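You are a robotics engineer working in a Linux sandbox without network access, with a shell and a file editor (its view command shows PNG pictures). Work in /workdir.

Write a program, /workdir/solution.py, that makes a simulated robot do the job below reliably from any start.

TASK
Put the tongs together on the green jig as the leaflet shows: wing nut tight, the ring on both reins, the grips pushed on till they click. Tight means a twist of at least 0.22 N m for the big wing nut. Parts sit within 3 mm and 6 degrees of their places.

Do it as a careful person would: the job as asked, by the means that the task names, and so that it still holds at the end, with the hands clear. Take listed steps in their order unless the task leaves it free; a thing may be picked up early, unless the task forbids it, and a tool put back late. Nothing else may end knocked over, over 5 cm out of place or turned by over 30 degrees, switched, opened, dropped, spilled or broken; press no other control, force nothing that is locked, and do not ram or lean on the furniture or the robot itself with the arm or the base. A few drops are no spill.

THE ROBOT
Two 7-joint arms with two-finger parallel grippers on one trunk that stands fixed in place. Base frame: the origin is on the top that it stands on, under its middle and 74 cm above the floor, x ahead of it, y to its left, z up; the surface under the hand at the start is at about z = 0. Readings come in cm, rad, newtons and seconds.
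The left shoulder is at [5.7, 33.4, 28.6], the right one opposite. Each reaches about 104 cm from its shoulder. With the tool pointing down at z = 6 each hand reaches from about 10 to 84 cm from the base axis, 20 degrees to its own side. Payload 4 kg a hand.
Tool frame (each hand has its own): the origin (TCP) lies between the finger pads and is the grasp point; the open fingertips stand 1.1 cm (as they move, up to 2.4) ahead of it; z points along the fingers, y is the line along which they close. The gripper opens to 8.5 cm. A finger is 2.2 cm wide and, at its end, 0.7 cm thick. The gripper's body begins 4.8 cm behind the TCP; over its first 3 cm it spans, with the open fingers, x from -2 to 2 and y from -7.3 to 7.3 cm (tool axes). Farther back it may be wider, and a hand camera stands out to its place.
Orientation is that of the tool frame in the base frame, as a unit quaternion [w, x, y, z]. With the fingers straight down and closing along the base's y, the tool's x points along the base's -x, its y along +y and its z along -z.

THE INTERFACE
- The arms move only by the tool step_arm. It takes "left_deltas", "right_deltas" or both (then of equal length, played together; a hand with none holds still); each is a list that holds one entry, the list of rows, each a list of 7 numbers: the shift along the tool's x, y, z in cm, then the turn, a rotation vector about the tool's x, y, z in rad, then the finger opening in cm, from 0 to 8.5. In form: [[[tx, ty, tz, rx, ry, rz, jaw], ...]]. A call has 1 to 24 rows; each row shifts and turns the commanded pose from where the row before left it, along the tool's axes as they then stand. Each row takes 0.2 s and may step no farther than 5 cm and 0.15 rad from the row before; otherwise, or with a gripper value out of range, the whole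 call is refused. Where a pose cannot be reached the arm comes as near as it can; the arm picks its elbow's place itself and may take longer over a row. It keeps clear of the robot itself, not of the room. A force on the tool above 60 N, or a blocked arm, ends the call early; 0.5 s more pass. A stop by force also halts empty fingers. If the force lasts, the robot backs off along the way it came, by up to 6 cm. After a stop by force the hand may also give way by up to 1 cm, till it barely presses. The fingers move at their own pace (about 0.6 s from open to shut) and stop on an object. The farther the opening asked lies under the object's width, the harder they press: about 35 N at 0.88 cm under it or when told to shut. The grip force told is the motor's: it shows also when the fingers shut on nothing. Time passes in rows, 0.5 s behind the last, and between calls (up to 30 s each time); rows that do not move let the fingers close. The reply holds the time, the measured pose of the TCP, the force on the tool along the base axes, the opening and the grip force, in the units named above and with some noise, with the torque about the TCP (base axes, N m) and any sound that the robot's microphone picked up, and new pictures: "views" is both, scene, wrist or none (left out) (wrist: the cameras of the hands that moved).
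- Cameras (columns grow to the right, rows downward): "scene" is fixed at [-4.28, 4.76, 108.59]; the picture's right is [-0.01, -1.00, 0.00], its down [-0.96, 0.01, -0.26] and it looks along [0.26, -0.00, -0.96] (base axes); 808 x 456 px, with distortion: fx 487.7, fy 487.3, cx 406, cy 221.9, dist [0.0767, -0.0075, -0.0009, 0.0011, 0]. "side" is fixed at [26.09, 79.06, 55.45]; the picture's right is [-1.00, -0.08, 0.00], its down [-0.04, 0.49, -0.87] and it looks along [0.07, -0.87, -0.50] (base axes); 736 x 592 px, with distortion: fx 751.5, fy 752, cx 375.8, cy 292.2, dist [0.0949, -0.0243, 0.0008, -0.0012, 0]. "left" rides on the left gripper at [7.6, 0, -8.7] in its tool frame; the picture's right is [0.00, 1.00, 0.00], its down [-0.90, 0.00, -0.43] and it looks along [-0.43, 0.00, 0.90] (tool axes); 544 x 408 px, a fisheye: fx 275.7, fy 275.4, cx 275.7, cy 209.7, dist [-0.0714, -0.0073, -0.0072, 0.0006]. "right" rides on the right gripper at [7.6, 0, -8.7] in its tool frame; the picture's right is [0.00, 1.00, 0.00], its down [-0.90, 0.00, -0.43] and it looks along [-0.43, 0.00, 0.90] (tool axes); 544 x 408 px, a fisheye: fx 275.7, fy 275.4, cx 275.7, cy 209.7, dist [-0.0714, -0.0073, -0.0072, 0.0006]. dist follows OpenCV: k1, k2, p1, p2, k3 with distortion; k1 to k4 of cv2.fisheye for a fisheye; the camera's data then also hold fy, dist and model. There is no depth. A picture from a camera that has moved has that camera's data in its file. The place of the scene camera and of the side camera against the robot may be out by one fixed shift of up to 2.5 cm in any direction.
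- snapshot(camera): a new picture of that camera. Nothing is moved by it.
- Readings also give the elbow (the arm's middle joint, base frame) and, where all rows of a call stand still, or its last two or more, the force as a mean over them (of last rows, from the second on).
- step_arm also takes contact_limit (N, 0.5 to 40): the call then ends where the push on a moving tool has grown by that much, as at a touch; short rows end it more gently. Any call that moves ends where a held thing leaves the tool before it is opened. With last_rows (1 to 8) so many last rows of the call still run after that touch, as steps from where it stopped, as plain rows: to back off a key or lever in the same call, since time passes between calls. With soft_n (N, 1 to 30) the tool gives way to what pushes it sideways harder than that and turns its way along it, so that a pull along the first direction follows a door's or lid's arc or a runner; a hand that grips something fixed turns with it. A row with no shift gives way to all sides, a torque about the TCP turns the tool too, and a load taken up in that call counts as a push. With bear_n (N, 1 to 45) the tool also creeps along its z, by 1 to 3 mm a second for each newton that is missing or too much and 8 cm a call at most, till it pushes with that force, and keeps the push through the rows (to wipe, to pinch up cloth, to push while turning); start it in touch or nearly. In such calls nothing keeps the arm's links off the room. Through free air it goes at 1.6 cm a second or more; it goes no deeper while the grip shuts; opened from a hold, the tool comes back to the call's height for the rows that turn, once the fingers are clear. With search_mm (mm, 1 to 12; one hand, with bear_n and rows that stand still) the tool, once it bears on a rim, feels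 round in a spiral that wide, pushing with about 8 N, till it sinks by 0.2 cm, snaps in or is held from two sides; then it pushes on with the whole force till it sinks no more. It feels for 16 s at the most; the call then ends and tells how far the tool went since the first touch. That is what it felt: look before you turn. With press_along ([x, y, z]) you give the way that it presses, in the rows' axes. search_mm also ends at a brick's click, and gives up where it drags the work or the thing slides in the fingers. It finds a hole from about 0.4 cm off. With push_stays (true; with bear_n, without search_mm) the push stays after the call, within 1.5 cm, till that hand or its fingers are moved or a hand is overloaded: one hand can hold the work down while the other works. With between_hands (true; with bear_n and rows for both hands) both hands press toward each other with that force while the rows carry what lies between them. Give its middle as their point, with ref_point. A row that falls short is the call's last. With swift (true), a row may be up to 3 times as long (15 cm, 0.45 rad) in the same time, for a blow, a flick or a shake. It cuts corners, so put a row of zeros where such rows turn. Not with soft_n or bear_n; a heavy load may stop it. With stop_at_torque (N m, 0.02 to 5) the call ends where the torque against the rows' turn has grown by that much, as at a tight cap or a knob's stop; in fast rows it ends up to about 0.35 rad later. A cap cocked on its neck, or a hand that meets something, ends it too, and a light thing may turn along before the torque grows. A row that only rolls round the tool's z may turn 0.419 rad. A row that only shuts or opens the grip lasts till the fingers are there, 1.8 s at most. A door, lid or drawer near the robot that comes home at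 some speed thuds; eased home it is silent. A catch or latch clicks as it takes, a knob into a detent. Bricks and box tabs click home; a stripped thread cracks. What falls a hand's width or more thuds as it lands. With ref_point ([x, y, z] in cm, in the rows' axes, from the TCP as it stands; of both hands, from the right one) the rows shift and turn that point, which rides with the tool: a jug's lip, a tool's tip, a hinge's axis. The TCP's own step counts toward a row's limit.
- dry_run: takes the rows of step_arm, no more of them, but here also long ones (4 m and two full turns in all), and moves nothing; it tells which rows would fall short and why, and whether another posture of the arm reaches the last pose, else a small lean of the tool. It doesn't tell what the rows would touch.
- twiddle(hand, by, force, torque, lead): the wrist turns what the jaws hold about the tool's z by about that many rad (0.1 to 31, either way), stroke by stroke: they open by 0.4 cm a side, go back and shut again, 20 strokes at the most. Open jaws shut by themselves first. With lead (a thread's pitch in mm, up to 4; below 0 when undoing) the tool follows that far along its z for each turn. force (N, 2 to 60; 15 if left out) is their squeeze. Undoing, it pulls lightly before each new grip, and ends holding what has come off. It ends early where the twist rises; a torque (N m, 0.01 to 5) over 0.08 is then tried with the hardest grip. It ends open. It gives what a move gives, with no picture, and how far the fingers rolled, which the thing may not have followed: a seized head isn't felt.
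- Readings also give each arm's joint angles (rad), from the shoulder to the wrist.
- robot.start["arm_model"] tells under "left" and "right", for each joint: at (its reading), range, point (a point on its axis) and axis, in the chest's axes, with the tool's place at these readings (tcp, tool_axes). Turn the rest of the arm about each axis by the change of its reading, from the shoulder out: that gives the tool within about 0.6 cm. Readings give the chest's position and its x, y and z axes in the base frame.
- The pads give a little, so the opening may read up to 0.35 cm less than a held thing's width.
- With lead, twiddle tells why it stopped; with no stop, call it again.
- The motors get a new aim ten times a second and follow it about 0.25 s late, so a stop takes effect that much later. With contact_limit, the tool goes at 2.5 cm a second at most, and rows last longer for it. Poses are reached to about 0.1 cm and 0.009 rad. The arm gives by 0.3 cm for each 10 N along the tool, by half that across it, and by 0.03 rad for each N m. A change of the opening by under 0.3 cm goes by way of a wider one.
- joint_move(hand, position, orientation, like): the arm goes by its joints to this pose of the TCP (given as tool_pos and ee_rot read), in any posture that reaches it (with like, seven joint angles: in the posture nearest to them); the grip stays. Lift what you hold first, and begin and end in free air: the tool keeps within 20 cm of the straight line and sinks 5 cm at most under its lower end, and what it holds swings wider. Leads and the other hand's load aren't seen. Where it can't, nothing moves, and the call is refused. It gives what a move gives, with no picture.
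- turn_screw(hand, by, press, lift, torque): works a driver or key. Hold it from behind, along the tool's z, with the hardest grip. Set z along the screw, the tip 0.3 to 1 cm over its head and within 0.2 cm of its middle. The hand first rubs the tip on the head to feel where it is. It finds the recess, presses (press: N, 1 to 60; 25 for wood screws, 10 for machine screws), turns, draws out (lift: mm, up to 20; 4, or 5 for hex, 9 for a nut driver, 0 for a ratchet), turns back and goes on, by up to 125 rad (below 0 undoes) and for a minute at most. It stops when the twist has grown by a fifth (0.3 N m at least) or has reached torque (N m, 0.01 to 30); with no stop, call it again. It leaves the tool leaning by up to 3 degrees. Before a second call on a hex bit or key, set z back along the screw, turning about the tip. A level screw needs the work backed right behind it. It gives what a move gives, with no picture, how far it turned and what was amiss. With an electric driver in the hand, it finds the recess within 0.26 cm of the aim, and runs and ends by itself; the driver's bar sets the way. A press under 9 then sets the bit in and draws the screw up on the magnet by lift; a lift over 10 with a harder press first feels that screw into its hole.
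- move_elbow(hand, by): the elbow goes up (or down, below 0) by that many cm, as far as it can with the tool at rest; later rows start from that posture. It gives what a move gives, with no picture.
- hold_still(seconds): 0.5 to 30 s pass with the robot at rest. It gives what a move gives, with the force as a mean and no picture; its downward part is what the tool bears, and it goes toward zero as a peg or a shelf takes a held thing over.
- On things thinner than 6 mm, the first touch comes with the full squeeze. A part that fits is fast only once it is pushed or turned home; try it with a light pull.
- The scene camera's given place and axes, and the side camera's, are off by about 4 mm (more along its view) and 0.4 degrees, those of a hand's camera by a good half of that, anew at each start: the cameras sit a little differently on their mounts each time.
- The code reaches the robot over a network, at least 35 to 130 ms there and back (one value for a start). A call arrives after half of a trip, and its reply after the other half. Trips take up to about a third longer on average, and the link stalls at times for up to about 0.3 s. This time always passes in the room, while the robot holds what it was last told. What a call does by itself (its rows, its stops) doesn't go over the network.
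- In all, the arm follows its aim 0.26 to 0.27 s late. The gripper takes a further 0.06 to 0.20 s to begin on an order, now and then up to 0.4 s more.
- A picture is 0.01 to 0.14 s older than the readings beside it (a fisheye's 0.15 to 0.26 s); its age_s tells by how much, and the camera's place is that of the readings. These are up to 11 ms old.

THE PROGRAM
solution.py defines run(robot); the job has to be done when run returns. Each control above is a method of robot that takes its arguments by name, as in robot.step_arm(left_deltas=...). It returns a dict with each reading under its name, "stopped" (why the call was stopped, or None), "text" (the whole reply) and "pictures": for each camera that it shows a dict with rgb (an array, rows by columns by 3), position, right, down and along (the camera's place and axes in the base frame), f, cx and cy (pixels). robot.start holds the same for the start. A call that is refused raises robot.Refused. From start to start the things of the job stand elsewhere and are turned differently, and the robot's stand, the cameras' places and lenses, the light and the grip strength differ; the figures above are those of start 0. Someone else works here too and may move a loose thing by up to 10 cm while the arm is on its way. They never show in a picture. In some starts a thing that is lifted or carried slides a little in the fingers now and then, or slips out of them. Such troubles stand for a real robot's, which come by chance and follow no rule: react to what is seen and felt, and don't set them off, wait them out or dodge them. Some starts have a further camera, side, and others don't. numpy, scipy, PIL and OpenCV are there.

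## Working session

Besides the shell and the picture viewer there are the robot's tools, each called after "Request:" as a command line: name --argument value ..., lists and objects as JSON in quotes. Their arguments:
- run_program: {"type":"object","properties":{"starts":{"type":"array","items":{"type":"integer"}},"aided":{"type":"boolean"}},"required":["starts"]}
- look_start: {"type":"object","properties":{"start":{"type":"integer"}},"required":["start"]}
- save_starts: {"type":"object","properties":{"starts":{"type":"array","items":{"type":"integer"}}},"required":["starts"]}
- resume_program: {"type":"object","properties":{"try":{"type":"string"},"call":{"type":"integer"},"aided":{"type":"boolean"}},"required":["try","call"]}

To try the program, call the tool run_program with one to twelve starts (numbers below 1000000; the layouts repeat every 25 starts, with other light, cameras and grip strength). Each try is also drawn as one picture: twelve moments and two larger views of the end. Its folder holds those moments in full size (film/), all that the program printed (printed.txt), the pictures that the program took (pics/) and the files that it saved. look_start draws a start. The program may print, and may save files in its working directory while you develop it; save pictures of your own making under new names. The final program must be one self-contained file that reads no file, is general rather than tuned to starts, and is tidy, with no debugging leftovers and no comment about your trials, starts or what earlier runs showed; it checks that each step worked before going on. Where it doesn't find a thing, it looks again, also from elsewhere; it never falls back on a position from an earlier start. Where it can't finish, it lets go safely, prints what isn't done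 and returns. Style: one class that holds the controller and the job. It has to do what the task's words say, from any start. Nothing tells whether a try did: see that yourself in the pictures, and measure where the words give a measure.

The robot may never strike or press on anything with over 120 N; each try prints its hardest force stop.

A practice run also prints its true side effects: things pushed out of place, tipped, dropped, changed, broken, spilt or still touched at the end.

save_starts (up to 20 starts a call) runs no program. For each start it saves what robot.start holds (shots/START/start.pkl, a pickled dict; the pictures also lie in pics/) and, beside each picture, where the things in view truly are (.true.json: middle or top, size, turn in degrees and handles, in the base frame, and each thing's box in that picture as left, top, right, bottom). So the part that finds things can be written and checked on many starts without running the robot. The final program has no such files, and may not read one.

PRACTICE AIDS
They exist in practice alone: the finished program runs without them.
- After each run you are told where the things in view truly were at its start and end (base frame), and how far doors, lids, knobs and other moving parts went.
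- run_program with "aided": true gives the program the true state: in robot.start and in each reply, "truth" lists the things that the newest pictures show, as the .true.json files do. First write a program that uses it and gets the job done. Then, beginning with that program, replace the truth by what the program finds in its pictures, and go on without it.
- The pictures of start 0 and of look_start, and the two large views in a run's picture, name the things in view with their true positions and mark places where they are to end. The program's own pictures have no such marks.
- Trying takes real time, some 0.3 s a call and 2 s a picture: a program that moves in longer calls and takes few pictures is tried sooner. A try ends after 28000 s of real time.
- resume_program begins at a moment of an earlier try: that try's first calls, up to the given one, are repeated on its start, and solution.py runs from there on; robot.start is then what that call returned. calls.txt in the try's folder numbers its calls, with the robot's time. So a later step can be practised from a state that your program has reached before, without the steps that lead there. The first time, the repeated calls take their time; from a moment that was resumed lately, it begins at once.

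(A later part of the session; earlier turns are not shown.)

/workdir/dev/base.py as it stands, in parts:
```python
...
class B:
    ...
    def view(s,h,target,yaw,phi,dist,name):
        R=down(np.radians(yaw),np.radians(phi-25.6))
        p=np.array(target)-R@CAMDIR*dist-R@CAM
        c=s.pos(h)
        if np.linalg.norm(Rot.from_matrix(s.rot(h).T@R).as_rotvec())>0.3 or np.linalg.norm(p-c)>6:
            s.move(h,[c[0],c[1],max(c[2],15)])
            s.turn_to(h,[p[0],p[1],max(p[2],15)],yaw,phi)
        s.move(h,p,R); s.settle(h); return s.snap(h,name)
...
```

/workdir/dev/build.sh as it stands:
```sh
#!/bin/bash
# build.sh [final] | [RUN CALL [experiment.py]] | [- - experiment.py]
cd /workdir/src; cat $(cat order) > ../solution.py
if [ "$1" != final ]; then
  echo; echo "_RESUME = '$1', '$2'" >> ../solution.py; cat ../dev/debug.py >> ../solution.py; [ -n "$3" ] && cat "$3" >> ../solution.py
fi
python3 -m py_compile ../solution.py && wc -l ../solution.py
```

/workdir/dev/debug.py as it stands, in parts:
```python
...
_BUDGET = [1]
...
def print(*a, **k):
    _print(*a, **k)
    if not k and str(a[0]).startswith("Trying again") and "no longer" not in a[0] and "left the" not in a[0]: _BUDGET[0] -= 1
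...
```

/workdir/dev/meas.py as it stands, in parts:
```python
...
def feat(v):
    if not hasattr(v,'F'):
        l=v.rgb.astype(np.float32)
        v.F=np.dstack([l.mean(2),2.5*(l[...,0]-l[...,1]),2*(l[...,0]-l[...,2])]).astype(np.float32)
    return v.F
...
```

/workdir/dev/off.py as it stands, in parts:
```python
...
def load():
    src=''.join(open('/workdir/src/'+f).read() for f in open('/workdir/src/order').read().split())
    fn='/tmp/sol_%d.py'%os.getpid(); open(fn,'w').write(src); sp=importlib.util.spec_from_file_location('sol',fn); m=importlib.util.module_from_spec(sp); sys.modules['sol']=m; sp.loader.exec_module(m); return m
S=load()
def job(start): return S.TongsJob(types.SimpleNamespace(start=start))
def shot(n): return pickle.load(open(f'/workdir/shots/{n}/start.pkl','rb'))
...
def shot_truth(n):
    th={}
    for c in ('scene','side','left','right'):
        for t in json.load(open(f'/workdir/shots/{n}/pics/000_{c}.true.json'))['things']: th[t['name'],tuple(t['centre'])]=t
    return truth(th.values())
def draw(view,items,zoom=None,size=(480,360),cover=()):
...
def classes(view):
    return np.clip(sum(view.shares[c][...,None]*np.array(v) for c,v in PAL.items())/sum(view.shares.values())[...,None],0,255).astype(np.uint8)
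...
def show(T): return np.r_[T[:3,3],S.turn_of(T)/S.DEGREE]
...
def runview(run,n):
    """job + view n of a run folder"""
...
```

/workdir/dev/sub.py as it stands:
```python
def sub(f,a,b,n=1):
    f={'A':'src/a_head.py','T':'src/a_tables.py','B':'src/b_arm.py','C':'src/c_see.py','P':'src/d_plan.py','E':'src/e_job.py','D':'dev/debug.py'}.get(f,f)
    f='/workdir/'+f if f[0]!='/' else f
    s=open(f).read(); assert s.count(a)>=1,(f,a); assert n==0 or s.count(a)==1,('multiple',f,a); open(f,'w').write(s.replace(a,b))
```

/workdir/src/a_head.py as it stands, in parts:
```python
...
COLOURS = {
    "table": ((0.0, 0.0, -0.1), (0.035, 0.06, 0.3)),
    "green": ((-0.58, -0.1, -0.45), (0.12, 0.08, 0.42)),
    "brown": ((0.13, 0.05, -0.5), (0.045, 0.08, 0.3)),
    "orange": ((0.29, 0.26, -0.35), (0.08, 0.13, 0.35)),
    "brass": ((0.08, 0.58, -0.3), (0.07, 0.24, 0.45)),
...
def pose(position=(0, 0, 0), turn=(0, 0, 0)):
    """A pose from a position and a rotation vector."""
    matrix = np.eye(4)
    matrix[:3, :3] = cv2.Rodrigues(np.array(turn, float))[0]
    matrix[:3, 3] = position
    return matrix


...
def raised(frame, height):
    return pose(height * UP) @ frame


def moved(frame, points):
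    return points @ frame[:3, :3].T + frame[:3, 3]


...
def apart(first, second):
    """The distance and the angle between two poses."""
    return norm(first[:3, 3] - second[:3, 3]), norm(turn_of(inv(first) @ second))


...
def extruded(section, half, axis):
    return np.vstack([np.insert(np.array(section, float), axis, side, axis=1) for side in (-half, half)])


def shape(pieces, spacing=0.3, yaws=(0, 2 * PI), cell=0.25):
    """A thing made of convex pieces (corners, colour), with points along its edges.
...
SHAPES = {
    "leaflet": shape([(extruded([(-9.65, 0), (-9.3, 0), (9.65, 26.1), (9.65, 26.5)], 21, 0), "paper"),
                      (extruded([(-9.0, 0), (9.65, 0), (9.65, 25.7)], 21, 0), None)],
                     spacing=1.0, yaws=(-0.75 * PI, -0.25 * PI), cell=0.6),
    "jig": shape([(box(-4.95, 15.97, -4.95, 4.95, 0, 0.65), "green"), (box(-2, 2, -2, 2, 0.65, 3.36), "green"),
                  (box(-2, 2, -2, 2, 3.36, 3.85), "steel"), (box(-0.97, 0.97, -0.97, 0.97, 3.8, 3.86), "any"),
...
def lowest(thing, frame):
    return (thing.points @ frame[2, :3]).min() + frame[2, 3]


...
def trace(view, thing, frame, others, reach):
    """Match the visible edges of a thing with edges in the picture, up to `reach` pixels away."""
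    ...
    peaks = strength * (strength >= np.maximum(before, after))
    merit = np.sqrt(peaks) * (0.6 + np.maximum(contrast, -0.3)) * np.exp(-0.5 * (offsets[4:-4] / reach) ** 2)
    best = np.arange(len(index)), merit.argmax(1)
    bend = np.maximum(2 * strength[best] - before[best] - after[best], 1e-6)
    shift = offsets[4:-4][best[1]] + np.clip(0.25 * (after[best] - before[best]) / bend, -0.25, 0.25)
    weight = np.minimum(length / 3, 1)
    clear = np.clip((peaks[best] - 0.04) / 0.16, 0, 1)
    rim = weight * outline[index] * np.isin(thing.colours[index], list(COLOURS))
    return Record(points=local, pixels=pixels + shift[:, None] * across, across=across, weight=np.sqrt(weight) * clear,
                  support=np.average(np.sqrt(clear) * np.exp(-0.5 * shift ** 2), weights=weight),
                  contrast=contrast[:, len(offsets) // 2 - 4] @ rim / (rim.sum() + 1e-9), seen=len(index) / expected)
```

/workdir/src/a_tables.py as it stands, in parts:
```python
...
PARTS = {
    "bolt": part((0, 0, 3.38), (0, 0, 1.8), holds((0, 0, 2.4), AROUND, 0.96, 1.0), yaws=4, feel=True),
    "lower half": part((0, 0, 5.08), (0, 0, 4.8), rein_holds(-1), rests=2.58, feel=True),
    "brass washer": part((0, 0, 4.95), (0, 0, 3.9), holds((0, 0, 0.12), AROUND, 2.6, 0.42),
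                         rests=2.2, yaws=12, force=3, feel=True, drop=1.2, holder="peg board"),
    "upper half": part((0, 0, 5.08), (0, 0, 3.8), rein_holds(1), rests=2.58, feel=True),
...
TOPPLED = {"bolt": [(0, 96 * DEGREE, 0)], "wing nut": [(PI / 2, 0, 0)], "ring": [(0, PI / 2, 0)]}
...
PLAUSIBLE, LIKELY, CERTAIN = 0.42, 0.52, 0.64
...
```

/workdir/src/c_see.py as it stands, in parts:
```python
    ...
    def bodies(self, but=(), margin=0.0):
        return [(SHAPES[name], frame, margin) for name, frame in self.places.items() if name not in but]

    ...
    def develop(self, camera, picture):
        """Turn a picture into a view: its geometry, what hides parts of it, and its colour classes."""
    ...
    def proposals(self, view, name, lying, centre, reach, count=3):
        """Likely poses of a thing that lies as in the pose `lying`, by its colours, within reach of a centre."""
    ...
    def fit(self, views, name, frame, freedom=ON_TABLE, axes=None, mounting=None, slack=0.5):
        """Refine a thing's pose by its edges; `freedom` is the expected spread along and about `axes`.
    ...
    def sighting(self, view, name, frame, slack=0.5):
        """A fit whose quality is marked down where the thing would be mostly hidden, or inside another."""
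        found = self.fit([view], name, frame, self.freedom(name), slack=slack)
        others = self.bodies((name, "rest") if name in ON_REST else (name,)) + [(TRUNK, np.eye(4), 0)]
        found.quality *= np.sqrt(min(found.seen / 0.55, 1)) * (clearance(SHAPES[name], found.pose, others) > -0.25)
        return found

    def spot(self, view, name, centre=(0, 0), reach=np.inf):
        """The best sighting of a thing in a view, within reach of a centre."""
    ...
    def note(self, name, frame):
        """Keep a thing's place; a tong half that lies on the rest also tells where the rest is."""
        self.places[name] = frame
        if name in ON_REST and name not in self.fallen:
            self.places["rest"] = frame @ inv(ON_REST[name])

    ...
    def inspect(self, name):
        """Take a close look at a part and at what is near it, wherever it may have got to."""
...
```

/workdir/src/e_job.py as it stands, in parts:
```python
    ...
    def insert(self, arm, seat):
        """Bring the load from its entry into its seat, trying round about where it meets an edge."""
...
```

View /tmp/o.png

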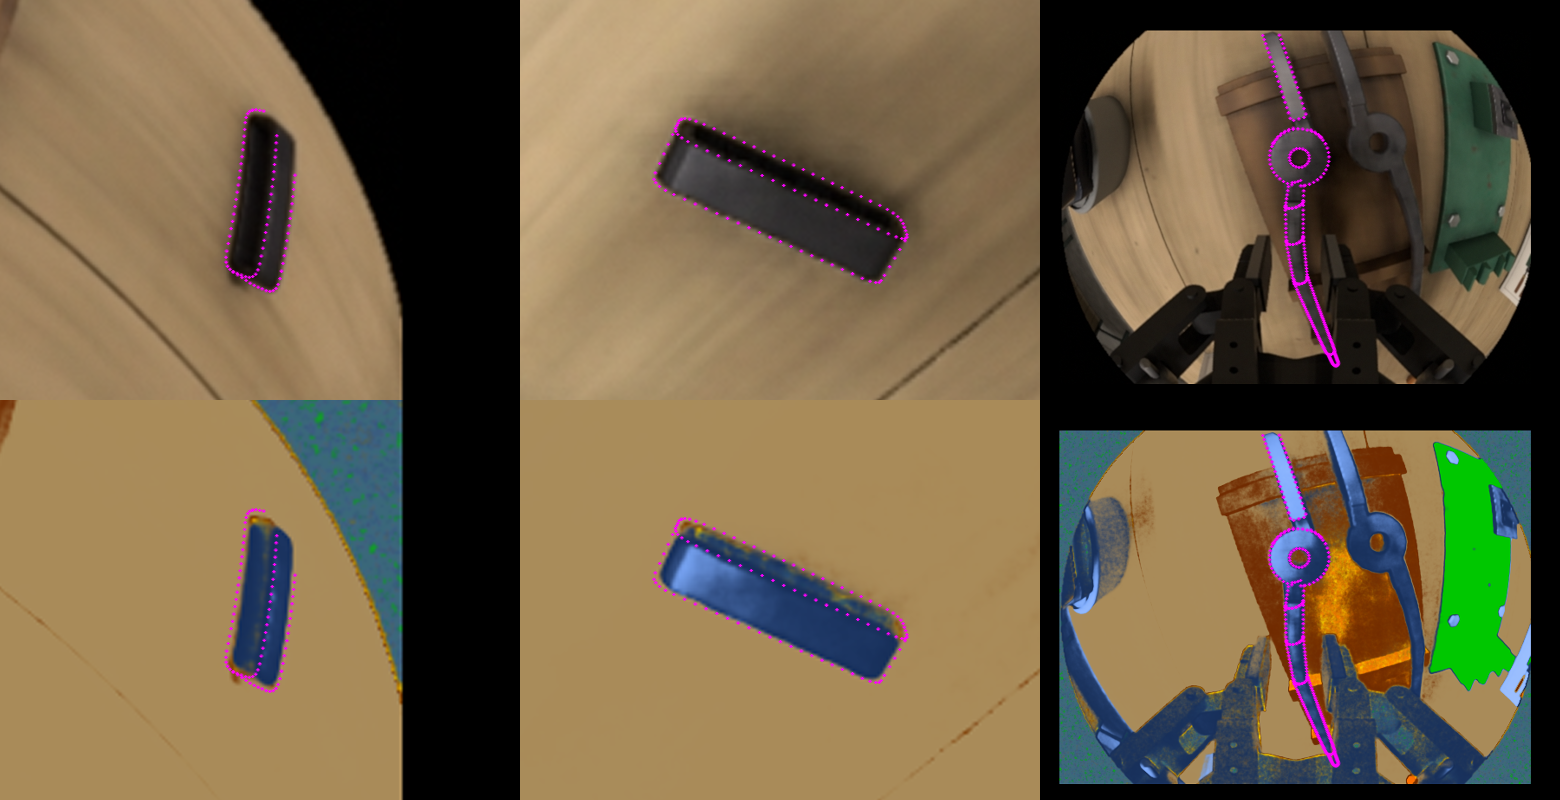

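```bash
cd /workdir; cat > /tmp/v.py <<'EOF'
import sys,glob; sys.path.insert(0,'/workdir/dev')
from off import *
ims=[]
for run,n,nm in (('034_start4',60,'ring'),):
    j,v=runview(run,n)
    f=j.fit([v],nm,j.places[nm]); print(f.quality,f.support,f.contrast,f.seen)
    ims.append(draw(v,[(nm,f.pose)],zoom=25,size=(760,400)))
    v.rgb=classes(v)[...,::-1]; ims.append(draw(v,[(nm,f.pose)],zoom=25,size=(760,400)))
cv2.imwrite('/tmp/o.png',np.hstack(ims))
EOF
python3 /tmp/v.py; for d in runs/02[6-9]* runs/03*; do echo $d $(ls $d/v*.pkl 2>/dev/null | wc -l); done
```

```text
0.38565987898072934 0.4828087281123877 0.15897923100686 1.0
runs/026_start1 33
runs/026_start2 39
runs/027_start1 63
runs/028_start1 6
runs/029_start2 19
runs/030_start1 116
runs/031_start2 119
runs/032_start2 129
runs/032_start4 134
runs/033_start4 20
runs/034_start4 18
```

View /tmp/o.png

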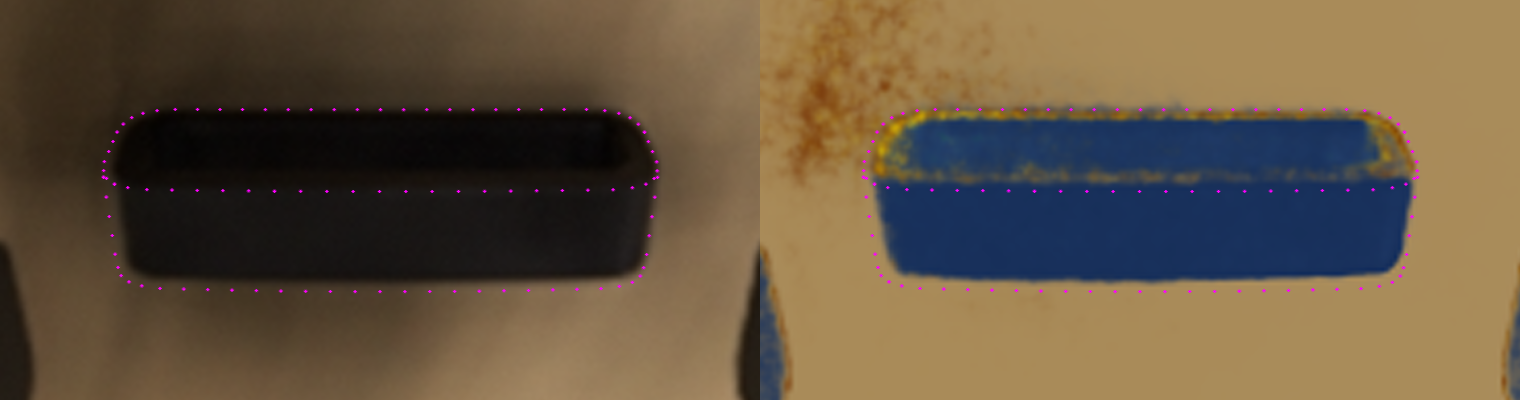

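```bash
cd /workdir; grep -h -o '"name": "rein ring".\{150\}' <(python3 -c "import json;print(json.dumps(json.load(open('shots/4/pics/000_scene.true.json'))))"); cat > /tmp/m.py <<'EOF'
import sys,glob; sys.path.insert(0,'/workdir/dev')
from off import *
from itertools import product
V=[runview('034_start4',n) for n in (59,60,61,62)]
j=V[0][0]; views=[v for _,v in V]; P=V[1][0].places['ring']
def ring(L,H,W,r):
    sec=[(L-r+r*np.cos(a),H-r+r*np.sin(a)) for a in np.array([11,34,56,79])*np.pi/180]
    sec=[(L-r+(y-L+r)/np.cos(.196),H-r+(z-H+r)/np.cos(.196)) for y,z in sec]
    return S.shape([(S.extruded([(y*a,z*b) for y,z in sec for a,b in product((-1,1),repeat=2)],W,0),'black')],yaws=(0,np.pi))
def score(p):
    S.SHAPES['ring']=ring(*p[:4]); T=P.copy(); T[2,3]=p[4]
    f=j.fit(views,'ring',T,slack=.3); return f
p=np.array([3.25,.95,.7,.6,.95]); best=score(p).quality
for st in (.08,.04,.02):
    for it in range(2):
        for i in range(5):
            for s in (st,-st):
                q=p.copy(); q[i]+=s*(2 if i==3 else 1); f=score(q)
                if f.quality>best: best=f.quality; p=q
    print(p,best)
f=score(p); print(show(np.linalg.inv(j.places['jig'])@f.pose),[round(j.fit([v],'ring',f.pose).quality,2) for v in views])
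cv2.imwrite('/tmp/o.png',np.hstack([draw(v,[('ring',f.pose)],zoom=25,size=(760,400)) for v in views[:2]]))
EOF
python3 /tmp/m.py
```

```text
"name": "rein ring", "centre": [16.6, 12.8, 1.0], "size": [1.4, 6.6, 2.0], "yaw": 109.0, "tilt": 0, "foot_top_z": [0.0, 2.0], "box": [310, 328, 332, 366]}, {"name": "big
[3.25 0.87 0.7  0.44 0.95] 0.7607774465337984
[3.25 0.87 0.7  0.52 0.95] 0.7643621137587261
[3.25 0.87 0.7  0.48 0.95] 0.7682631439276226
[ -13.71  -17.95    0.95   -0.     -0.   -161.15] [np.float64(0.8), np.float64(0.72), np.float64(0.82), np.float64(0.72)]
```

View /tmp/o.png

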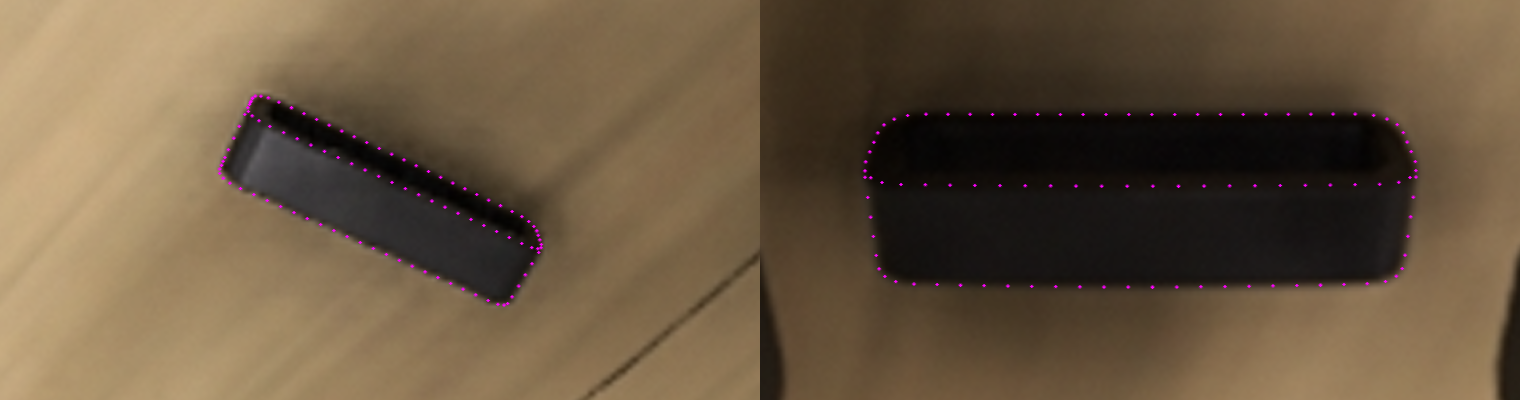

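```bash
cd /workdir; cat > /tmp/e.py <<'EOF'
from sub import sub
sub('A','''((3.3, 0.5), (3.15, 0.85), (2.8, 1.0))''','''((3.25, 0.48), (3.1, 0.76), (2.85, 0.89))''')
sub('T','''rests=1.0, yaws=2''','''rests=0.97, yaws=2''')
sub('A','''contrast=contrast[:, len(offsets) // 2 - 4] @ rim / (rim.sum() + 1e-9), seen=len(index) / expected)''','''contrast=contrast[:, len(offsets) // 2 - 4] @ rim / (rim.sum() + 1e-9), seen=len(index) / expected)''')
EOF
PYTHONPATH=dev python3 /tmp/e.py; cat > dev/ds.py <<'EOF'
# dataset of true and false fits: list of (run, n, name, pose, label)
import sys,glob; sys.path.insert(0,'/workdir/dev')
from off import *
from multiprocessing import Pool
cv2.setNumThreads(1)
CEN={'bolt':(0,0,2.15),'wing nut':(0,0,1.1),'brass washer':(0,0,.11),'steel washer':(0,0,.11),'lower half':(8.2,-.6,0),'upper half':(8.2,.6,0)}
def one(a):
    run,n=a; out=[]
    try: j,v=runview(run,n)
    except Exception as e: return out
    if len(j.places)<12: return out
    tr=j.reading.get('truth',[]); rng=np.random.default_rng(n)
    for name in S.PARTS:
        if name not in j.places or name in j.fallen: continue
        key=name.split()[-1] if 'washer' not in name else name
        C=[np.array(t['centre']) for t in tr if key in t['name']]
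        dist=lambda T:min([np.linalg.norm(S.moved(T,np.array(CEN.get(name,(0,0,0))))-c) for c in C],default=9)
        T=j.places[name]
        if dist(T)>.6 or np.linalg.norm(T[:3,3]-v.camera[:3,3])>45 and v.fisheye: continue
        f=j.fit([v],name,T,S.CLAMPED if name in j.mounted else S.ON_TABLE)
        if f.seen>.45 and dist(f.pose)<.45: out.append((run,n,name,f.pose,2 if name in j.mounted else 1))
        if name in j.mounted or rng.random()>.35: continue
        j.fallen.add(name)
        for turn in [(0,0,0),*S.TOPPLED.get(name,[])]:
            L=S.raised(S.pose(turn=turn),-S.lowest(S.SHAPES[name],S.pose(turn=turn)))
            for sc,P in j.proposals(v,name,L,v.camera[:3,3] if v.fisheye else (0,0),16 if v.fisheye else np.inf,3):
                f=j.sighting(v,name,P)
                if dist(f.pose)>3 and f.quality>.2 and not('grip' in name or 'half' in name) : out.append((run,n,name,f.pose,0))
        j.fallen.discard(name)
    return out
if __name__=='__main__':
    A=[(r,int(f[-7:-4])) for r,st,hi in (('027_start1',3,99),('030_start1',6,200),('031_start2',5,60),('032_start4',2,58),('034_start4',2,64)) for f in sorted(glob.glob(f'runs/{r}/v*.pkl'))[::st] if int(f[-7:-4])<hi]
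    with Pool(2) as p: R=sum(p.map(one,A,1),[])
    pickle.dump(R,open('dev/ds.pkl','wb')); print(len(A),np.bincount([r[4] for r in R]))
EOF
time python3 dev/ds.py
```

```text
88 [ 68 169  28]
real	2m15.729s
user	4m15.356s
sys	0m2.583s
```

```bash
cd /workdir; cat > dev/feat.py <<'EOF'
import sys,glob,inspect; sys.path.insert(0,'/workdir/dev')
from off import *
from multiprocessing import Pool
from itertools import groupby
cv2.setNumThreads(1)
src=inspect.getsource(S.trace).replace('return Record(points=local','return Record(shift=shift,peak=peaks[best],w=weight,rim=rim,share=share,tones=tones,outline=outline[index],points=local')
exec(src,S.__dict__)
def one(g):
    j,v=runview(*g[0][:2]); out=[]
    for run,n,name,T,lab in g:
        t=S.trace(v,S.SHAPES[name],T,v.robot+j.bodies((name,),-.05),2.5)
        if t: t.px=v.focal[0]/S.apart(v.camera,T)[0]; out.append((run,n,name,lab,vars(t)))
    return out
if __name__=='__main__':
    R=pickle.load(open('dev/ds.pkl','rb'))
    with Pool(2) as p: F=sum(p.map(one,[list(g) for k,g in groupby(R,lambda r:r[:2])],1),[])
    pickle.dump(F,open('/tmp/feat.pkl','wb'))
EOF
python3 dev/feat.py; cat > /tmp/ev.py <<'EOF'
import pickle,numpy as np
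np.set_printoptions(precision=2,suppress=True,linewidth=170)
F=pickle.load(open('/tmp/feat.pkl','rb')); lab=np.array([f[3] for f in F]); nm=np.array([f[2] for f in F])
def feats(t,tol=0,c0=.04,c1=.16,gap=(3,4)):
    sg=max(1,tol*t['px']); clear=np.clip((t['peak']-c0)/c1,0,1)
    sup=np.average(np.sqrt(clear)*np.exp(-.5*(t['shift']/sg)**2),weights=t['w']); m=t['share'].shape[1]//2
    r=t['rim']/(t['rim'].sum()+1e-9); i=t['share'][:,[m-g for g in gap]].mean(1)@r; o=t['share'][:,[m+g for g in gap]].mean(1)@r
    return sup,i,o,t['seen']
def rep(tag,q):
    p=q[lab==1]; s=q[lab==2]; n=q[lab==0]; auc=(p[:,None]>n).mean()
    print(tag,'auc %.4f'%auc,'true',np.percentile(p,[0,2,10,50]),'seat',np.percentile(s,[0,10,50]),'false',np.percentile(n,[50,90,98,100]))
for kw in (dict(),dict(tol=.04),dict(tol=.06),dict(tol=.06,c0=.03,c1=.1),dict(tol=.06,gap=(4,5,6)),dict(tol=.06,c0=.03,c1=.1,gap=(4,5,6))):
    X=np.array([feats(f[4],**kw) for f in F]); k=np.sqrt(np.minimum(X[:,3]/.55,1)); print(kw)
    rep('  .7/.3',k*(.7*X[:,0]+.3*(X[:,1]-X[:,2]))); rep('  +inner',k*(.6*X[:,0]+.4*X[:,1]-.2*X[:,2]));  rep('  prod',k*np.sqrt(X[:,0]*np.clip(X[:,1]-.4*X[:,2],0,1)))
q=k*(.6*X[:,0]+.4*X[:,1]-.2*X[:,2])
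for i in list(np.argsort(np.where(lab>0,q,9))[:10])+list(np.argsort(np.where(lab==0,-q,9))[:10]): print(F[i][:4],X[i],'px%.0f'%F[i][4]['px'],'%.2f'%q[i])
EOF
python3 /tmp/ev.py
```

```text
{}
  .7/.3 auc 0.9949 true [0.35 0.44 0.55 0.69] seat [0.08 0.32 0.45] false [0.28 0.39 0.49 0.54]
  +inner auc 0.9950 true [0.42 0.45 0.56 0.71] seat [0.17 0.35 0.52] false [0.31 0.43 0.55 0.56]
  prod auc 0.9841 true [0.   0.44 0.55 0.7 ] seat [0.19 0.36 0.54] false [0.26 0.45 0.56 0.59]
{'tol': 0.04}
  .7/.3 auc 0.9949 true [0.35 0.44 0.55 0.69] seat [0.08 0.32 0.45] false [0.28 0.39 0.49 0.54]
  +inner auc 0.9950 true [0.42 0.45 0.56 0.71] seat [0.17 0.35 0.52] false [0.31 0.43 0.55 0.56]
  prod auc 0.9842 true [0.   0.44 0.55 0.7 ] seat [0.19 0.36 0.54] false [0.26 0.45 0.56 0.59]
{'tol': 0.06}
  .7/.3 auc 0.9957 true [0.35 0.48 0.56 0.69] seat [0.08 0.32 0.45] false [0.28 0.39 0.49 0.54]
  +inner auc 0.9953 true [0.42 0.48 0.57 0.71] seat [0.17 0.35 0.53] false [0.31 0.43 0.55 0.56]
  prod auc 0.9849 true [0.   0.45 0.55 0.7 ] seat [0.19 0.36 0.55] false [0.27 0.45 0.56 0.59]
{'tol': 0.06, 'c0': 0.03, 'c1': 0.1}
  .7/.3 auc 0.9971 true [0.39 0.54 0.61 0.72] seat [0.09 0.36 0.52] false [0.31 0.41 0.51 0.61]
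  +inner auc 0.9956 true [0.46 0.54 0.6  0.73] seat [0.19 0.38 0.57] false [0.33 0.44 0.59 0.61]
  prod auc 0.9849 true [0.   0.48 0.57 0.73] seat [0.21 0.39 0.59] false [0.28 0.48 0.6  0.62]
{'tol': 0.06, 'gap': (4, 5, 6)}
  .7/.3 auc 0.9959 true [0.35 0.49 0.57 0.72] seat [0.08 0.33 0.47] false [0.3  0.4  0.49 0.53]
  +inner auc 0.9960 true [0.42 0.49 0.59 0.74] seat [0.17 0.36 0.55] false [0.33 0.43 0.54 0.58]
  prod auc 0.9863 true [0.   0.46 0.59 0.74] seat [0.19 0.37 0.57] false [0.31 0.46 0.56 0.61]
{'tol': 0.06, 'c0': 0.03, 'c1': 0.1, 'gap': (4, 5, 6)}
  .7/.3 auc 0.9973 true [0.4  0.55 0.63 0.76] seat [0.09 0.37 0.53] false [0.32 0.43 0.53 0.6 ]
  +inner auc 0.9970 true [0.47 0.56 0.63 0.77] seat [0.18 0.39 0.59] false [0.35 0.46 0.59 0.61]
  prod auc 0.9874 true [0.   0.49 0.62 0.77] seat [0.21 0.4  0.61] false [0.32 0.49 0.6  0.64]
('031_start2', 11, 'bolt', 2) [0.13 0.52 0.53 0.82] px17 0.18
('032_start4', 33, 'bolt', 2) [0.14 0.55 0.55 0.81] px16 0.19
('032_start4', 45, 'brass washer', 2) [0.26 0.18 0.   0.78] px20 0.22
('034_start4', 57, 'upper half', 2) [0.45 0.6  0.24 0.72] px17 0.46
('027_start1', 19, 'upper half', 1) [0.47 0.59 0.21 0.67] px11 0.47
('032_start4', 41, 'lower half', 2) [0.53 0.59 0.18 0.48] px11 0.48
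('032_start4', 25, 'bolt', 1) [0.56 0.74 0.73 0.74] px15 0.49
('032_start4', 53, 'lower half', 2) [0.5  0.7  0.28 0.48] px17 0.49
('032_start4', 43, 'wing nut', 1) [0.75 0.25 0.02 0.45] px10 0.50
('034_start4', 53, 'lower half', 2) [0.48 0.77 0.27 0.48] px17 0.50
('030_start1', 109, 'steel washer', 0) [0.61 0.94 0.5  0.49] px10 0.61
('027_start1', 28, 'steel washer', 0) [0.59 0.95 0.47 0.48] px10 0.60
('032_start4', 29, 'ring', 0) [0.75 0.37 0.09 0.53] px13 0.57
('027_start1', 28, 'wing nut', 0) [0.49 0.85 0.52 0.51] px10 0.51
('030_start1', 25, 'bolt', 0) [0.47 0.66 0.33 0.7 ] px7 0.48
('030_start1', 25, 'steel washer', 0) [0.4  0.6  0.   0.64] px7 0.48
('030_start1', 91, 'bolt', 0) [0.44 0.69 0.37 0.69] px7 0.47
('027_start1', 28, 'wing nut', 0) [0.48 0.84 0.56 0.44] px10 0.46
('027_start1', 28, 'wing nut', 0) [0.37 0.87 0.61 0.57] px10 0.45
('030_start1', 25, 'bolt', 0) [0.39 0.65 0.28 0.8 ] px7 0.44
```

```bash
cd /workdir; cat > /tmp/e.py <<'EOF'
from sub import sub
sub('A','''    weight = np.minimum(length / 3, 1)
    clear = np.clip((peaks[best] - 0.04) / 0.16, 0, 1)
    rim = weight * outline[index] * np.isin(thing.colours[index], list(COLOURS))
    return Record(points=local, pixels=pixels + shift[:, None] * across, across=across, weight=np.sqrt(weight) * clear,
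                  support=np.average(np.sqrt(clear) * np.exp(-0.5 * shift ** 2), weights=weight),
                  contrast=contrast[:, len(offsets) // 2 - 4] @ rim / (rim.sum() + 1e-9), seen=len(index) / expected)
''','''    weight, tolerance = np.minimum(length / 3, 1), max(0.06 * view.focal[0] / norm(eye - frame[:3, 3]), 1)
    match = np.sqrt(np.clip((peaks[best] - 0.03) / 0.1, 0, 1)) * np.exp(-0.5 * (shift / tolerance) ** 2)
    rim = weight * outline[index] * np.isin(thing.colours[index], list(COLOURS))
    sides = -np.sign(offsets) * (np.abs(np.abs(offsets) - 2.5) < 0.6) / 3
    return Record(points=local, pixels=pixels + shift[:, None] * across, across=across, seen=len(index) / expected,
                  weight=np.sqrt(weight) * np.clip((peaks[best] - 0.04) / 0.16, 0, 1),
                  support=np.average(match, weights=weight), contrast=rim @ share @ sides / (rim.sum() + 1e-9))
''')
sub('T','0.42, 0.52, 0.64','0.44, 0.56, 0.69')
sub('E','''if found.quality < LIKELY or apart(found.pose''','''if found.quality < PLAUSIBLE or apart(found.pose''')
sub('D','''and "no longer" not in a[0] and "left the" not in a[0]: _BUDGET[0] -= 1''',''': _BUDGET[0] -= 0.4 if "no longer" in a[0] else 0 if "left the" in a[0] else 1''')
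EOF
PYTHONPATH=dev python3 /tmp/e.py; cat > dev/scene.py <<'EOF'
import sys; sys.path.insert(0,'/workdir/dev')
from off import *
from multiprocessing import Pool
cv2.setNumThreads(1)
ORDER=["leaflet","jig", "lower half", "upper half", "first grip", "second grip", "peg board","brass washer", "steel washer", "ring", "bolt", "wing nut"]
def one(n):
    s=shot(n); j=job(s); j.mountings['scene']=np.eye(4); v=j.develop('scene',s['pictures']['scene']); T=shot_truth(n); out={}
    for name in ORDER:
        h=S.PARTS[name].holder if name in S.PARTS else None
        f=j.spot(v,name,*((j.places[h][:3,3],6) if h in j.places else ()))
        if f.quality>S.LIKELY: j.note(name,f.pose)
        o=[T[name]] if name in T and 'grip' not in name else [T[g] for g in T if 'grip' in g and 'grip' in name]
        out[name]=(f.quality,min((f.pose[:2,3]-x[:2,3] for x in o),key=np.linalg.norm,default=np.zeros(2)),f.seen)
    m=np.median([x[1] for x in out.values()],0)
    return n,{k:(q,np.linalg.norm(e-m),s) for k,(q,e,s) in out.items()}
if __name__=='__main__':
    with Pool(2) as p: R=p.map(one,list(range(15))+list(range(25,40)))
    for n,o in R:
        t=' '.join(f'{k}:q{q:.2f},e{e:.1f},s{s:.1f}' for k,(q,e,s) in o.items() if e>1.5 or q<.62)
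        if t: print(n,t)
    for k in ORDER: print(k,np.percentile([o[k][0] for n,o in R if o[k][1]<1.5],[0,10,50]),end='; ')
EOF
time python3 dev/scene.py; dev/build.sh 034_start4 271
```

```text
0 jig:q0.80,e1.7,s0.9
1 leaflet:q0.14,e4.6,s0.4 jig:q0.77,e2.1,s0.9 bolt:q0.36,e38.5,s0.9
3 leaflet:q0.59,e0.6,s0.7 jig:q0.82,e1.9,s0.9 lower half:q0.80,e1.9,s0.9 upper half:q0.83,e1.9,s0.9 wing nut:q0.47,e0.0,s0.8
4 jig:q0.81,e2.4,s0.9 second grip:q0.27,e65.2,s0.9
5 jig:q0.79,e1.7,s0.9 brass washer:q0.03,e5.0,s0.3
6 leaflet:q0.44,e13.4,s0.3 bolt:q0.43,e37.2,s0.9
7 leaflet:q0.36,e0.8,s0.8 second grip:q0.32,e61.7,s0.9 bolt:q0.49,e37.6,s1.0
8 jig:q0.81,e1.8,s0.9 lower half:q0.74,e1.8,s0.9 upper half:q0.77,e1.8,s0.9 bolt:q0.14,e47.5,s0.9 wing nut:q0.36,e57.7,s0.7
9 jig:q0.78,e1.6,s0.9 lower half:q0.71,e1.6,s0.9 upper half:q0.75,e1.6,s0.9
12 jig:q0.77,e1.6,s0.9
13 second grip:q0.62,e0.3,s0.9 bolt:q0.13,e67.0,s0.9
14 jig:q0.81,e2.2,s0.9
25 brass washer:q0.16,e3.7,s0.5
27 jig:q0.82,e1.5,s0.9
28 leaflet:q0.60,e0.3,s0.7 jig:q0.83,e2.4,s0.9 lower half:q0.73,e2.4,s0.9 upper half:q0.76,e2.4,s0.9
30 peg board:q0.44,e4.0,s0.5 brass washer:q0.59,e68.8,s0.9 steel washer:q0.44,e36.7,s0.8 bolt:q0.41,e57.6,s0.8 wing nut:q0.62,e0.4,s0.8
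32 second grip:q0.28,e60.7,s0.9
33 wing nut:q0.50,e59.7,s0.5
34 jig:q0.80,e2.0,s0.9 lower half:q0.73,e2.0,s0.9 upper half:q0.76,e2.0,s0.9
35 jig:q0.79,e1.7,s0.9
36 jig:q0.77,e2.1,s0.9
37 jig:q0.80,e2.3,s0.9 wing nut:q0.50,e35.2,s0.7
leaflet [0.36 0.62 0.75]; jig [0.79 0.79 0.79]; lower half [0.71 0.73 0.76]; upper half [0.74 0.75 0.78]; first grip [0.73 0.79 0.84]; second grip [0.62 0.71 0.81]; peg board [0.64 0.67 0.72]; brass washer [0.9  0.92 0.94]; steel washer [0.84 0.91 0.94]; ring [0.67 0.72 0.83]; bolt [0.71 0.73 0.79]; wing nut [0.47 0.67 0.71]; 
1280 ../solution.py
real	5m23.335s
user	10m4.472s
sys	0m4.619s
```

Request:
resume_program --try "034_start4" --call 271 --aided true

```text
start 4: the program ran to its end; ended at 901 s after 59 calls; force stops 0; side effects: none; picture: runs/035_start4/film.png
truly, at the start (base frame, cm): pivot bolt middle [25.7, 31.7, 2.2], turned -155.0 degrees; grooved tong half middle [19.0, -12.8, 2.6], turned -128.0 degrees; brass washer middle [34.5, 21.5, 2.3], turned -120.0 degrees; grooved tong half middle [24.5, -11.9, 2.6], turned 115.0 degrees; steel washer middle [31.5, 16.3, 2.3], turned -120.0 degrees; rein ring middle [16.6, 12.8, 1.0], turned 109.0 degrees; big wing nut middle [34.3, -27.4, 1.1], turned -148.0 degrees; wooden grip middle [20.2, -46.0, 1.1], turned -115.0 degrees; wooden grip middle [36.8, -46.5, 1.1], turned -96.0 degrees; peg board middle [33.0, 18.9, 1.4], turned -120.0 degrees; leaflet middle [62.3, -8.5, 13.3], turned -105.0 degrees; tong rest middle [21.5, -10.7, 1.1], turned -81.0 degrees
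truly, at the end (base frame, cm): pivot bolt middle [34.5, -1.0, 5.5], turned 176.0 degrees; grooved tong half middle [33.9, -9.1, 5.1], turned -46.0 degrees; grooved tong half middle [35.1, -9.1, 5.1], turned 133.0 degrees; steel washer middle [34.5, -1.0, 6.2], turned -120.0 degrees; rein ring middle [34.6, -18.0, 4.9], turned 90.0 degrees; big wing nut middle [34.5, -1.0, 7.4], turned 158.0 degrees; wooden grip middle [20.2, -46.0, 1.1], turned -115.0 degrees; wooden grip middle [36.8, -25.0, 5.1], turned -177.0 degrees; peg board middle [33.0, 18.9, 1.4], turned -120.0 degrees
Trying again: the left hand has no free way.
Trying again: the left hand has no free way.
ABORTED
```

```bash
cd /workdir; cat runs/035_start4/log.txt | sed -E 's/e \[[^]]*\]//' | cut -c1-200 | grep -v "step2  " | tail -n 62
```

```text
  spot v59 peg board r13 [-20.00 -1.13 0.00|0.0 0.0 150.2] q0.69 seen0.68 T[-19.86  -1.55   1.4 ] y-30 t0
 PICK ring right cost 1.1 open 8.1 grasp [-0.00 0.00 1.07|0.0 0.0 -0.0] goal [17.10 0.00 5.08|0.0 0.0 180.0]
   #276 l join  [-43.99 0.47 29.98|-0.2 -0.1 -89.9]  F [-0.6  0.6 -0.2] Tz -0.01 w 8.45 g0  
   #277 r join  [-13.71 -17.91 12.39|0.1 0.1 -161.1]  F [-0.7  0.1  0.2] Tz 0.02 w 3.01 g0  
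   #278 r step17 cont=6 [-13.77 -17.93 4.26|0.1 0.1 -161.1]  F [0.3 0.2 0.4] Tz -0.01 w 8.13 g0  
  fit v60 ring [-13.69 -17.98 0.97|0.0 0.0 -161.2] d [-0.01 0.06 0.00|0.0 0.0 -0.2] q0.84 s0.89 c0.72 seen1.00 T[-13.74 -17.94   1.  ] y199 t0
   #280 r step1  [-13.76 -17.93 4.32|0.1 0.1 -161.1]  F [ 0.3 -0.1  0.4] Tz -0.02 w 8.13 g0  
   #281 r step7 cont=5 [-13.65 -18.05 2.03|0.1 0.1 -161.1]  F [-0.3 -0.5  0. ] Tz 0.0 w 8.13 g0  
  fit v61 ring [-13.69 -18.04 0.97|0.0 0.0 -161.0] d [0.01 0.06 0.00|0.0 0.0 0.2] q0.79 s0.85 c0.67 seen0.78 T[-13.64 -18.04   1.  ] y199 t0
   #284 r step4  [-13.75 -17.98 3.58|0.1 0.1 -161.1]  F [-1.  -0.3 -0.4] Tz 0.02 w 6.63 g39 held [-13.80 -17.97 2.52|0.0 0.0 -161.0] 
   #285 r step6  [-13.70 -18.02 12.44|0.1 0.1 -161.1]  F [-0.6 -0.4 -0.4] Tz -0.03 w 6.63 g39 held [-13.75 -18.01 11.38|0.0 0.0 -161.0] 
  HOLD v62 ring [-0.04 -0.03 1.06|179.9 0.1 179.9] SAME q [0.77 0.79] first [0.03 0.01 -0.03|0.0 2.4 0.1] T (array([-0.06,  0.01,  1.  ]), 0)
   #287 r join  [25.75 -0.05 12.44|0.2 0.0 180.0]  F [-0.4  0.  -0.1] Tz -0.05 w 6.63 g39 held [25.71 -0.02 11.38|0.1 -0.1 -179.9] 
   #288 r step13 cont=6 [25.64 0.12 6.11|0.2 0.0 180.0]  F [ 0.1  0.9 -0.4] Tz 0.0 w 6.63 g39 held [25.60 0.14 5.05|0.1 -0.1 -179.9] 
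  HOLD v63 ring [-0.04 -0.03 1.06|179.9 0.1 179.9] SAME q [0.8  0.83] first [0.03 0.01 -0.06|0.0 2.3 0.2] T (array([-0.  , -0.03,  1.  ]), 0)
   #290 r step1  [25.64 0.08 6.09|0.2 0.0 180.0]  F [-1.   0.4 -0.4] Tz 0.01 w 6.63 g39 held [25.60 0.10 5.03|0.1 -0.1 -179.9] 
   #291 r step22 cont=8 [21.37 -0.01 6.16|0.2 0.0 180.0]  F [ 0.  -0.4 -0.1] Tz -0.03 w 6.63 g38 held [21.33 0.02 5.10|0.1 -0.1 -179.9] 
   #292 r step22 cont=8 [17.11 -0.03 6.10|0.2 0.0 180.0]  F [-0.5 -0.3 -0.6] Tz -0.01 w 6.63 g39 held [17.07 0.00 5.04|0.1 -0.1 -179.9] 
   #294 r step5  [17.10 0.12 12.39|0.0 0.0 180.0]  F [ 0.4 -0.1  0.6] Tz -0.03 w 7.31 g0  
  fit v64 ring [17.09 0.01 4.98|-0.3 -0.5 179.6] d [0.01 -0.01 -0.10|-0.3 -0.5 -0.4] q0.75 s0.84 c0.56 seen0.94 T[17.04 -0.01  4.9 ] y180 t0
STEP mount first grip call 296 t 814 real 388 cpu 7
   #297 r join  [45.46 2.31 12.39|-0.2 -0.1 -90.2]  F [-0.6  0.1  0.1] Tz 0.02 w 8.52 g0  
  fit v65 first grip [45.52 2.30 1.10|0.0 0.0 -10.3] d [0.07 -0.04 0.00|0.0 0.0 -4.0] q0.53 s0.49 c0.63 seen0.93 T[ 45.06 -14.27   1.1 ] y-25 t90 T[45.54  2.33  1.1 ] y-6 t90
  spot v65 first grip r2 [45.51 2.30 1.10|0.0 0.0 -10.3] q0.53 seen0.93 T[ 45.06 -14.27   1.1 ] y-25 t90 T[45.54  2.33  1.1 ] y-6 t90
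  spot v65 first grip r13 [45.51 2.30 1.10|0.0 0.0 -10.3] q0.53 seen0.93 T[ 45.06 -14.27   1.1 ] y-25 t90 T[45.54  2.33  1.1 ] y-6 t90
   #300 r join  [45.47 2.36 12.37|0.2 0.0 -0.1]  F [0.3 0.6 0. ] Tz 0.0 w 8.52 g0  
  fit v66 first grip [45.48 2.34 1.10|0.0 0.0 -6.4] d [0.02 -0.00 0.00|0.0 0.0 -0.1] q0.82 s0.79 c0.89 seen0.92 T[ 45.06 -14.27   1.1 ] y-25 t90 T[45.54  2.33  1.1 ] y-6 t90
  spot v66 first grip r2 [45.47 2.34 1.10|0.0 0.0 -6.4] q0.82 seen0.92 T[ 45.06 -14.27   1.1 ] y-25 t90 T[45.54  2.33  1.1 ] y-6 t90
 PICK first grip right cost 0.0 open 3.7 grasp [0.00 0.00 1.62|0.0 0.0 -0.0] goal [24.08 2.32 5.08|0.0 0.0 0.0]
   #303 r join  [45.50 2.34 12.34|0.2 0.0 -6.3]  F [0.8 0.  0.4] Tz 0.01 w 8.52 g0  
   #304 r step14 cont=6 [45.39 2.34 5.66|0.0 0.0 -6.3]  F [-0.2 -0.1 -0.1] Tz 0.01 w 3.67 g0  
  fit v67 first grip [45.49 2.36 1.10|0.0 0.0 -6.5] d [0.01 0.03 0.00|0.0 0.0 -0.1] q0.78 s0.78 c0.77 seen0.92 T[ 45.06 -14.27   1.1 ] y-25 t90 T[45.54  2.33  1.1 ] y-6 t90
   #306 r step1  [45.42 2.35 5.66|0.0 0.0 -6.3]  F [0.5 0.4 0.3] Tz 0.01 w 3.67 g0  
   #307 r step9 cont=5 [45.47 2.28 2.65|0.0 0.0 -6.3]  F [-0.7  0.6  0.7] Tz 0.02 w 3.67 g0  
  fit v68 first grip [45.52 2.30 1.10|0.0 0.0 -6.3] d [0.03 -0.06 0.00|0.0 0.0 0.1] q0.75 s0.78 c0.69 seen0.74 T[ 45.06 -14.27   1.1 ] y-25 t90 T[45.54  2.23  1.2 ] y262 t90
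   #310 r step3  [45.42 2.38 4.15|0.0 0.0 -6.3]  F [-0.3  0.  -0.5] Tz -0.02 w 2.22 g39 held [45.48 2.41 2.63|0.0 0.0 -6.3] 
   #311 r step6  [45.49 2.45 12.55|0.0 0.0 -6.3]  F [-0.4  0.5 -0.2] Tz -0.02 w 2.22 g38 held [45.55 2.48 11.03|0.0 0.0 -6.3] 
  HOLD v69 first grip [-0.06 0.02 1.57|-180.0 -0.8 -180.0] CHANGED [0.00 -0.01 -0.05|0.0 0.8 0.1] q [0.73 0.79 0.79 0.79 0.79 0.52 0.78 0.78 0.48 0.76] first [0.00 -0.01 -0.05|0.0 0.8 0.1] T (array([-
   #313 r join  [28.98 2.29 12.68|-0.1 -0.6 0.2]  F [-0.5 -0.4 -0.7] Tz 0.0 w 2.22 g39 held [29.05 2.31 11.11|-0.1 0.2 0.2] 
   #314 r step13 cont=6 [29.02 2.42 6.67|-0.1 -0.6 0.2]  F [-0.1  0.  -0.3] Tz 0.02 w 2.22 g39 held [29.09 2.44 5.10|-0.1 0.2 0.2] 
  HOLD v70 first grip [-0.06 0.02 1.57|-180.0 -0.8 -180.0] SAME q [0.79 0.79] first [0.00 -0.01 0.01|-0.0 0.0 -0.1] T (array([-0.11, -0.01,  1.45]), 89)
   #316 r step1  [29.02 2.42 6.65|-0.1 -0.6 0.2]  F [-0.5  0.4  0.4] Tz 0.01 w 2.22 g39 held [29.09 2.44 5.08|-0.1 0.2 0.2] 
   #317 r step14 cont=14 [26.27 2.23 6.59|-0.1 -0.6 0.2]  F [-0.4 -0.1 -0.6] Tz -0.03 w 2.22 g39 held [26.34 2.24 5.02|-0.1 0.2 0.2] 
   #318 r step14 cont=14 [24.00 2.32 6.55|-0.1 -0.6 0.1]  F [ 0.9 -4.  -1. ] Tz -0.05 w 2.22 g39 held [24.07 2.34 4.98|-0.1 0.2 0.0]  heard=snap
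   #320 r step4  [23.64 2.10 12.27|0.0 -0.5 0.1]  F [-0.5  0.7 -0.2] Tz 0.01 w 2.93 g0  
  fit v71 first grip [24.06 2.37 4.95|-0.3 0.5 0.1] d [-0.02 0.05 -0.13|-0.3 0.5 0.1] q0.86 s0.86 c0.88 seen0.90 T[ 45.06 -14.27   1.1 ] y-25 t90 T[24.04  2.3   5.1 ] y-87 t90
STEP mount second grip call 322 t 873 real 462 cpu 13
   #323 r join  [44.96 -9.33 12.59|-0.1 -29.9 -89.9]  F [ 0.4  0.  -0.8] Tz -0.01 w 8.47 g0  
  fit v72 second grip [44.99 -14.21 1.10|0.0 0.0 -25.7] d [-0.02 0.09 0.00|0.0 0.0 1.1] q0.75 s0.83 c0.59 seen0.92 T[ 45.06 -14.27   1.1 ] y-25 t90 T[24.04  2.3   5.1 ] y-87 t90
  spot v72 second grip r2 [45.29 -13.73 1.10|0.0 0.0 -16.9] q0.46 seen0.93 T[ 45.06 -14.27   1.1 ] y-25 t90 T[24.04  2.3   5.1 ] y-87 t90
 PICK second grip left cost 6.0 open 3.7 grasp [-0.72 0.00 1.57|0.0 45.0 180.0] goal [24.08 -2.32 5.08|0.0 0.0 0.0]
   #326 r join  [42.01 0.55 30.01|-0.1 0.2 -90.0]  F [0.1 1.9 0.5] Tz -0.01 w 8.47 g0  
SETBACK RuntimeError('the left hand has no free way')
STEP mount second grip call 326 t 887 real 481 cpu 19
   #327 r join  [44.96 -9.22 12.56|-0.0 -29.9 -89.8]  F [-0.3 -0.6 -0.7] Tz -0.01 w 8.47 g0  
  fit v73 second grip [45.00 -14.22 1.10|0.0 0.0 -25.7] d [0.01 -0.00 0.00|0.0 0.0 0.0] q0.74 s0.80 c0.59 seen0.92 T[ 45.06 -14.27   1.1 ] y-25 t90 T[24.04  2.3   5.1 ] y-87 t90
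  spot v73 second grip r2 [45.29 -13.71 1.10|0.0 0.0 -17.7] q0.48 seen0.93 T[ 45.06 -14.27   1.1 ] y-25 t90 T[24.04  2.3   5.1 ] y-87 t90
 PICK second grip left cost 6.0 open 3.7 grasp [-0.72 0.00 1.57|0.0 45.0 180.0] goal [24.08 -2.32 5.08|0.0 0.0 0.0]
   #330 r join  [42.02 0.48 29.99|-0.2 -0.1 -90.0]  F [-0.3 -0.8  0.1] Tz -0.02 w 8.47 g0  
SETBACK RuntimeError('the left hand has no free way')
END t 901 real 498 cpu 25
JIG [34.53 -0.96 0.00|0.0 0.0 -90.1]
```

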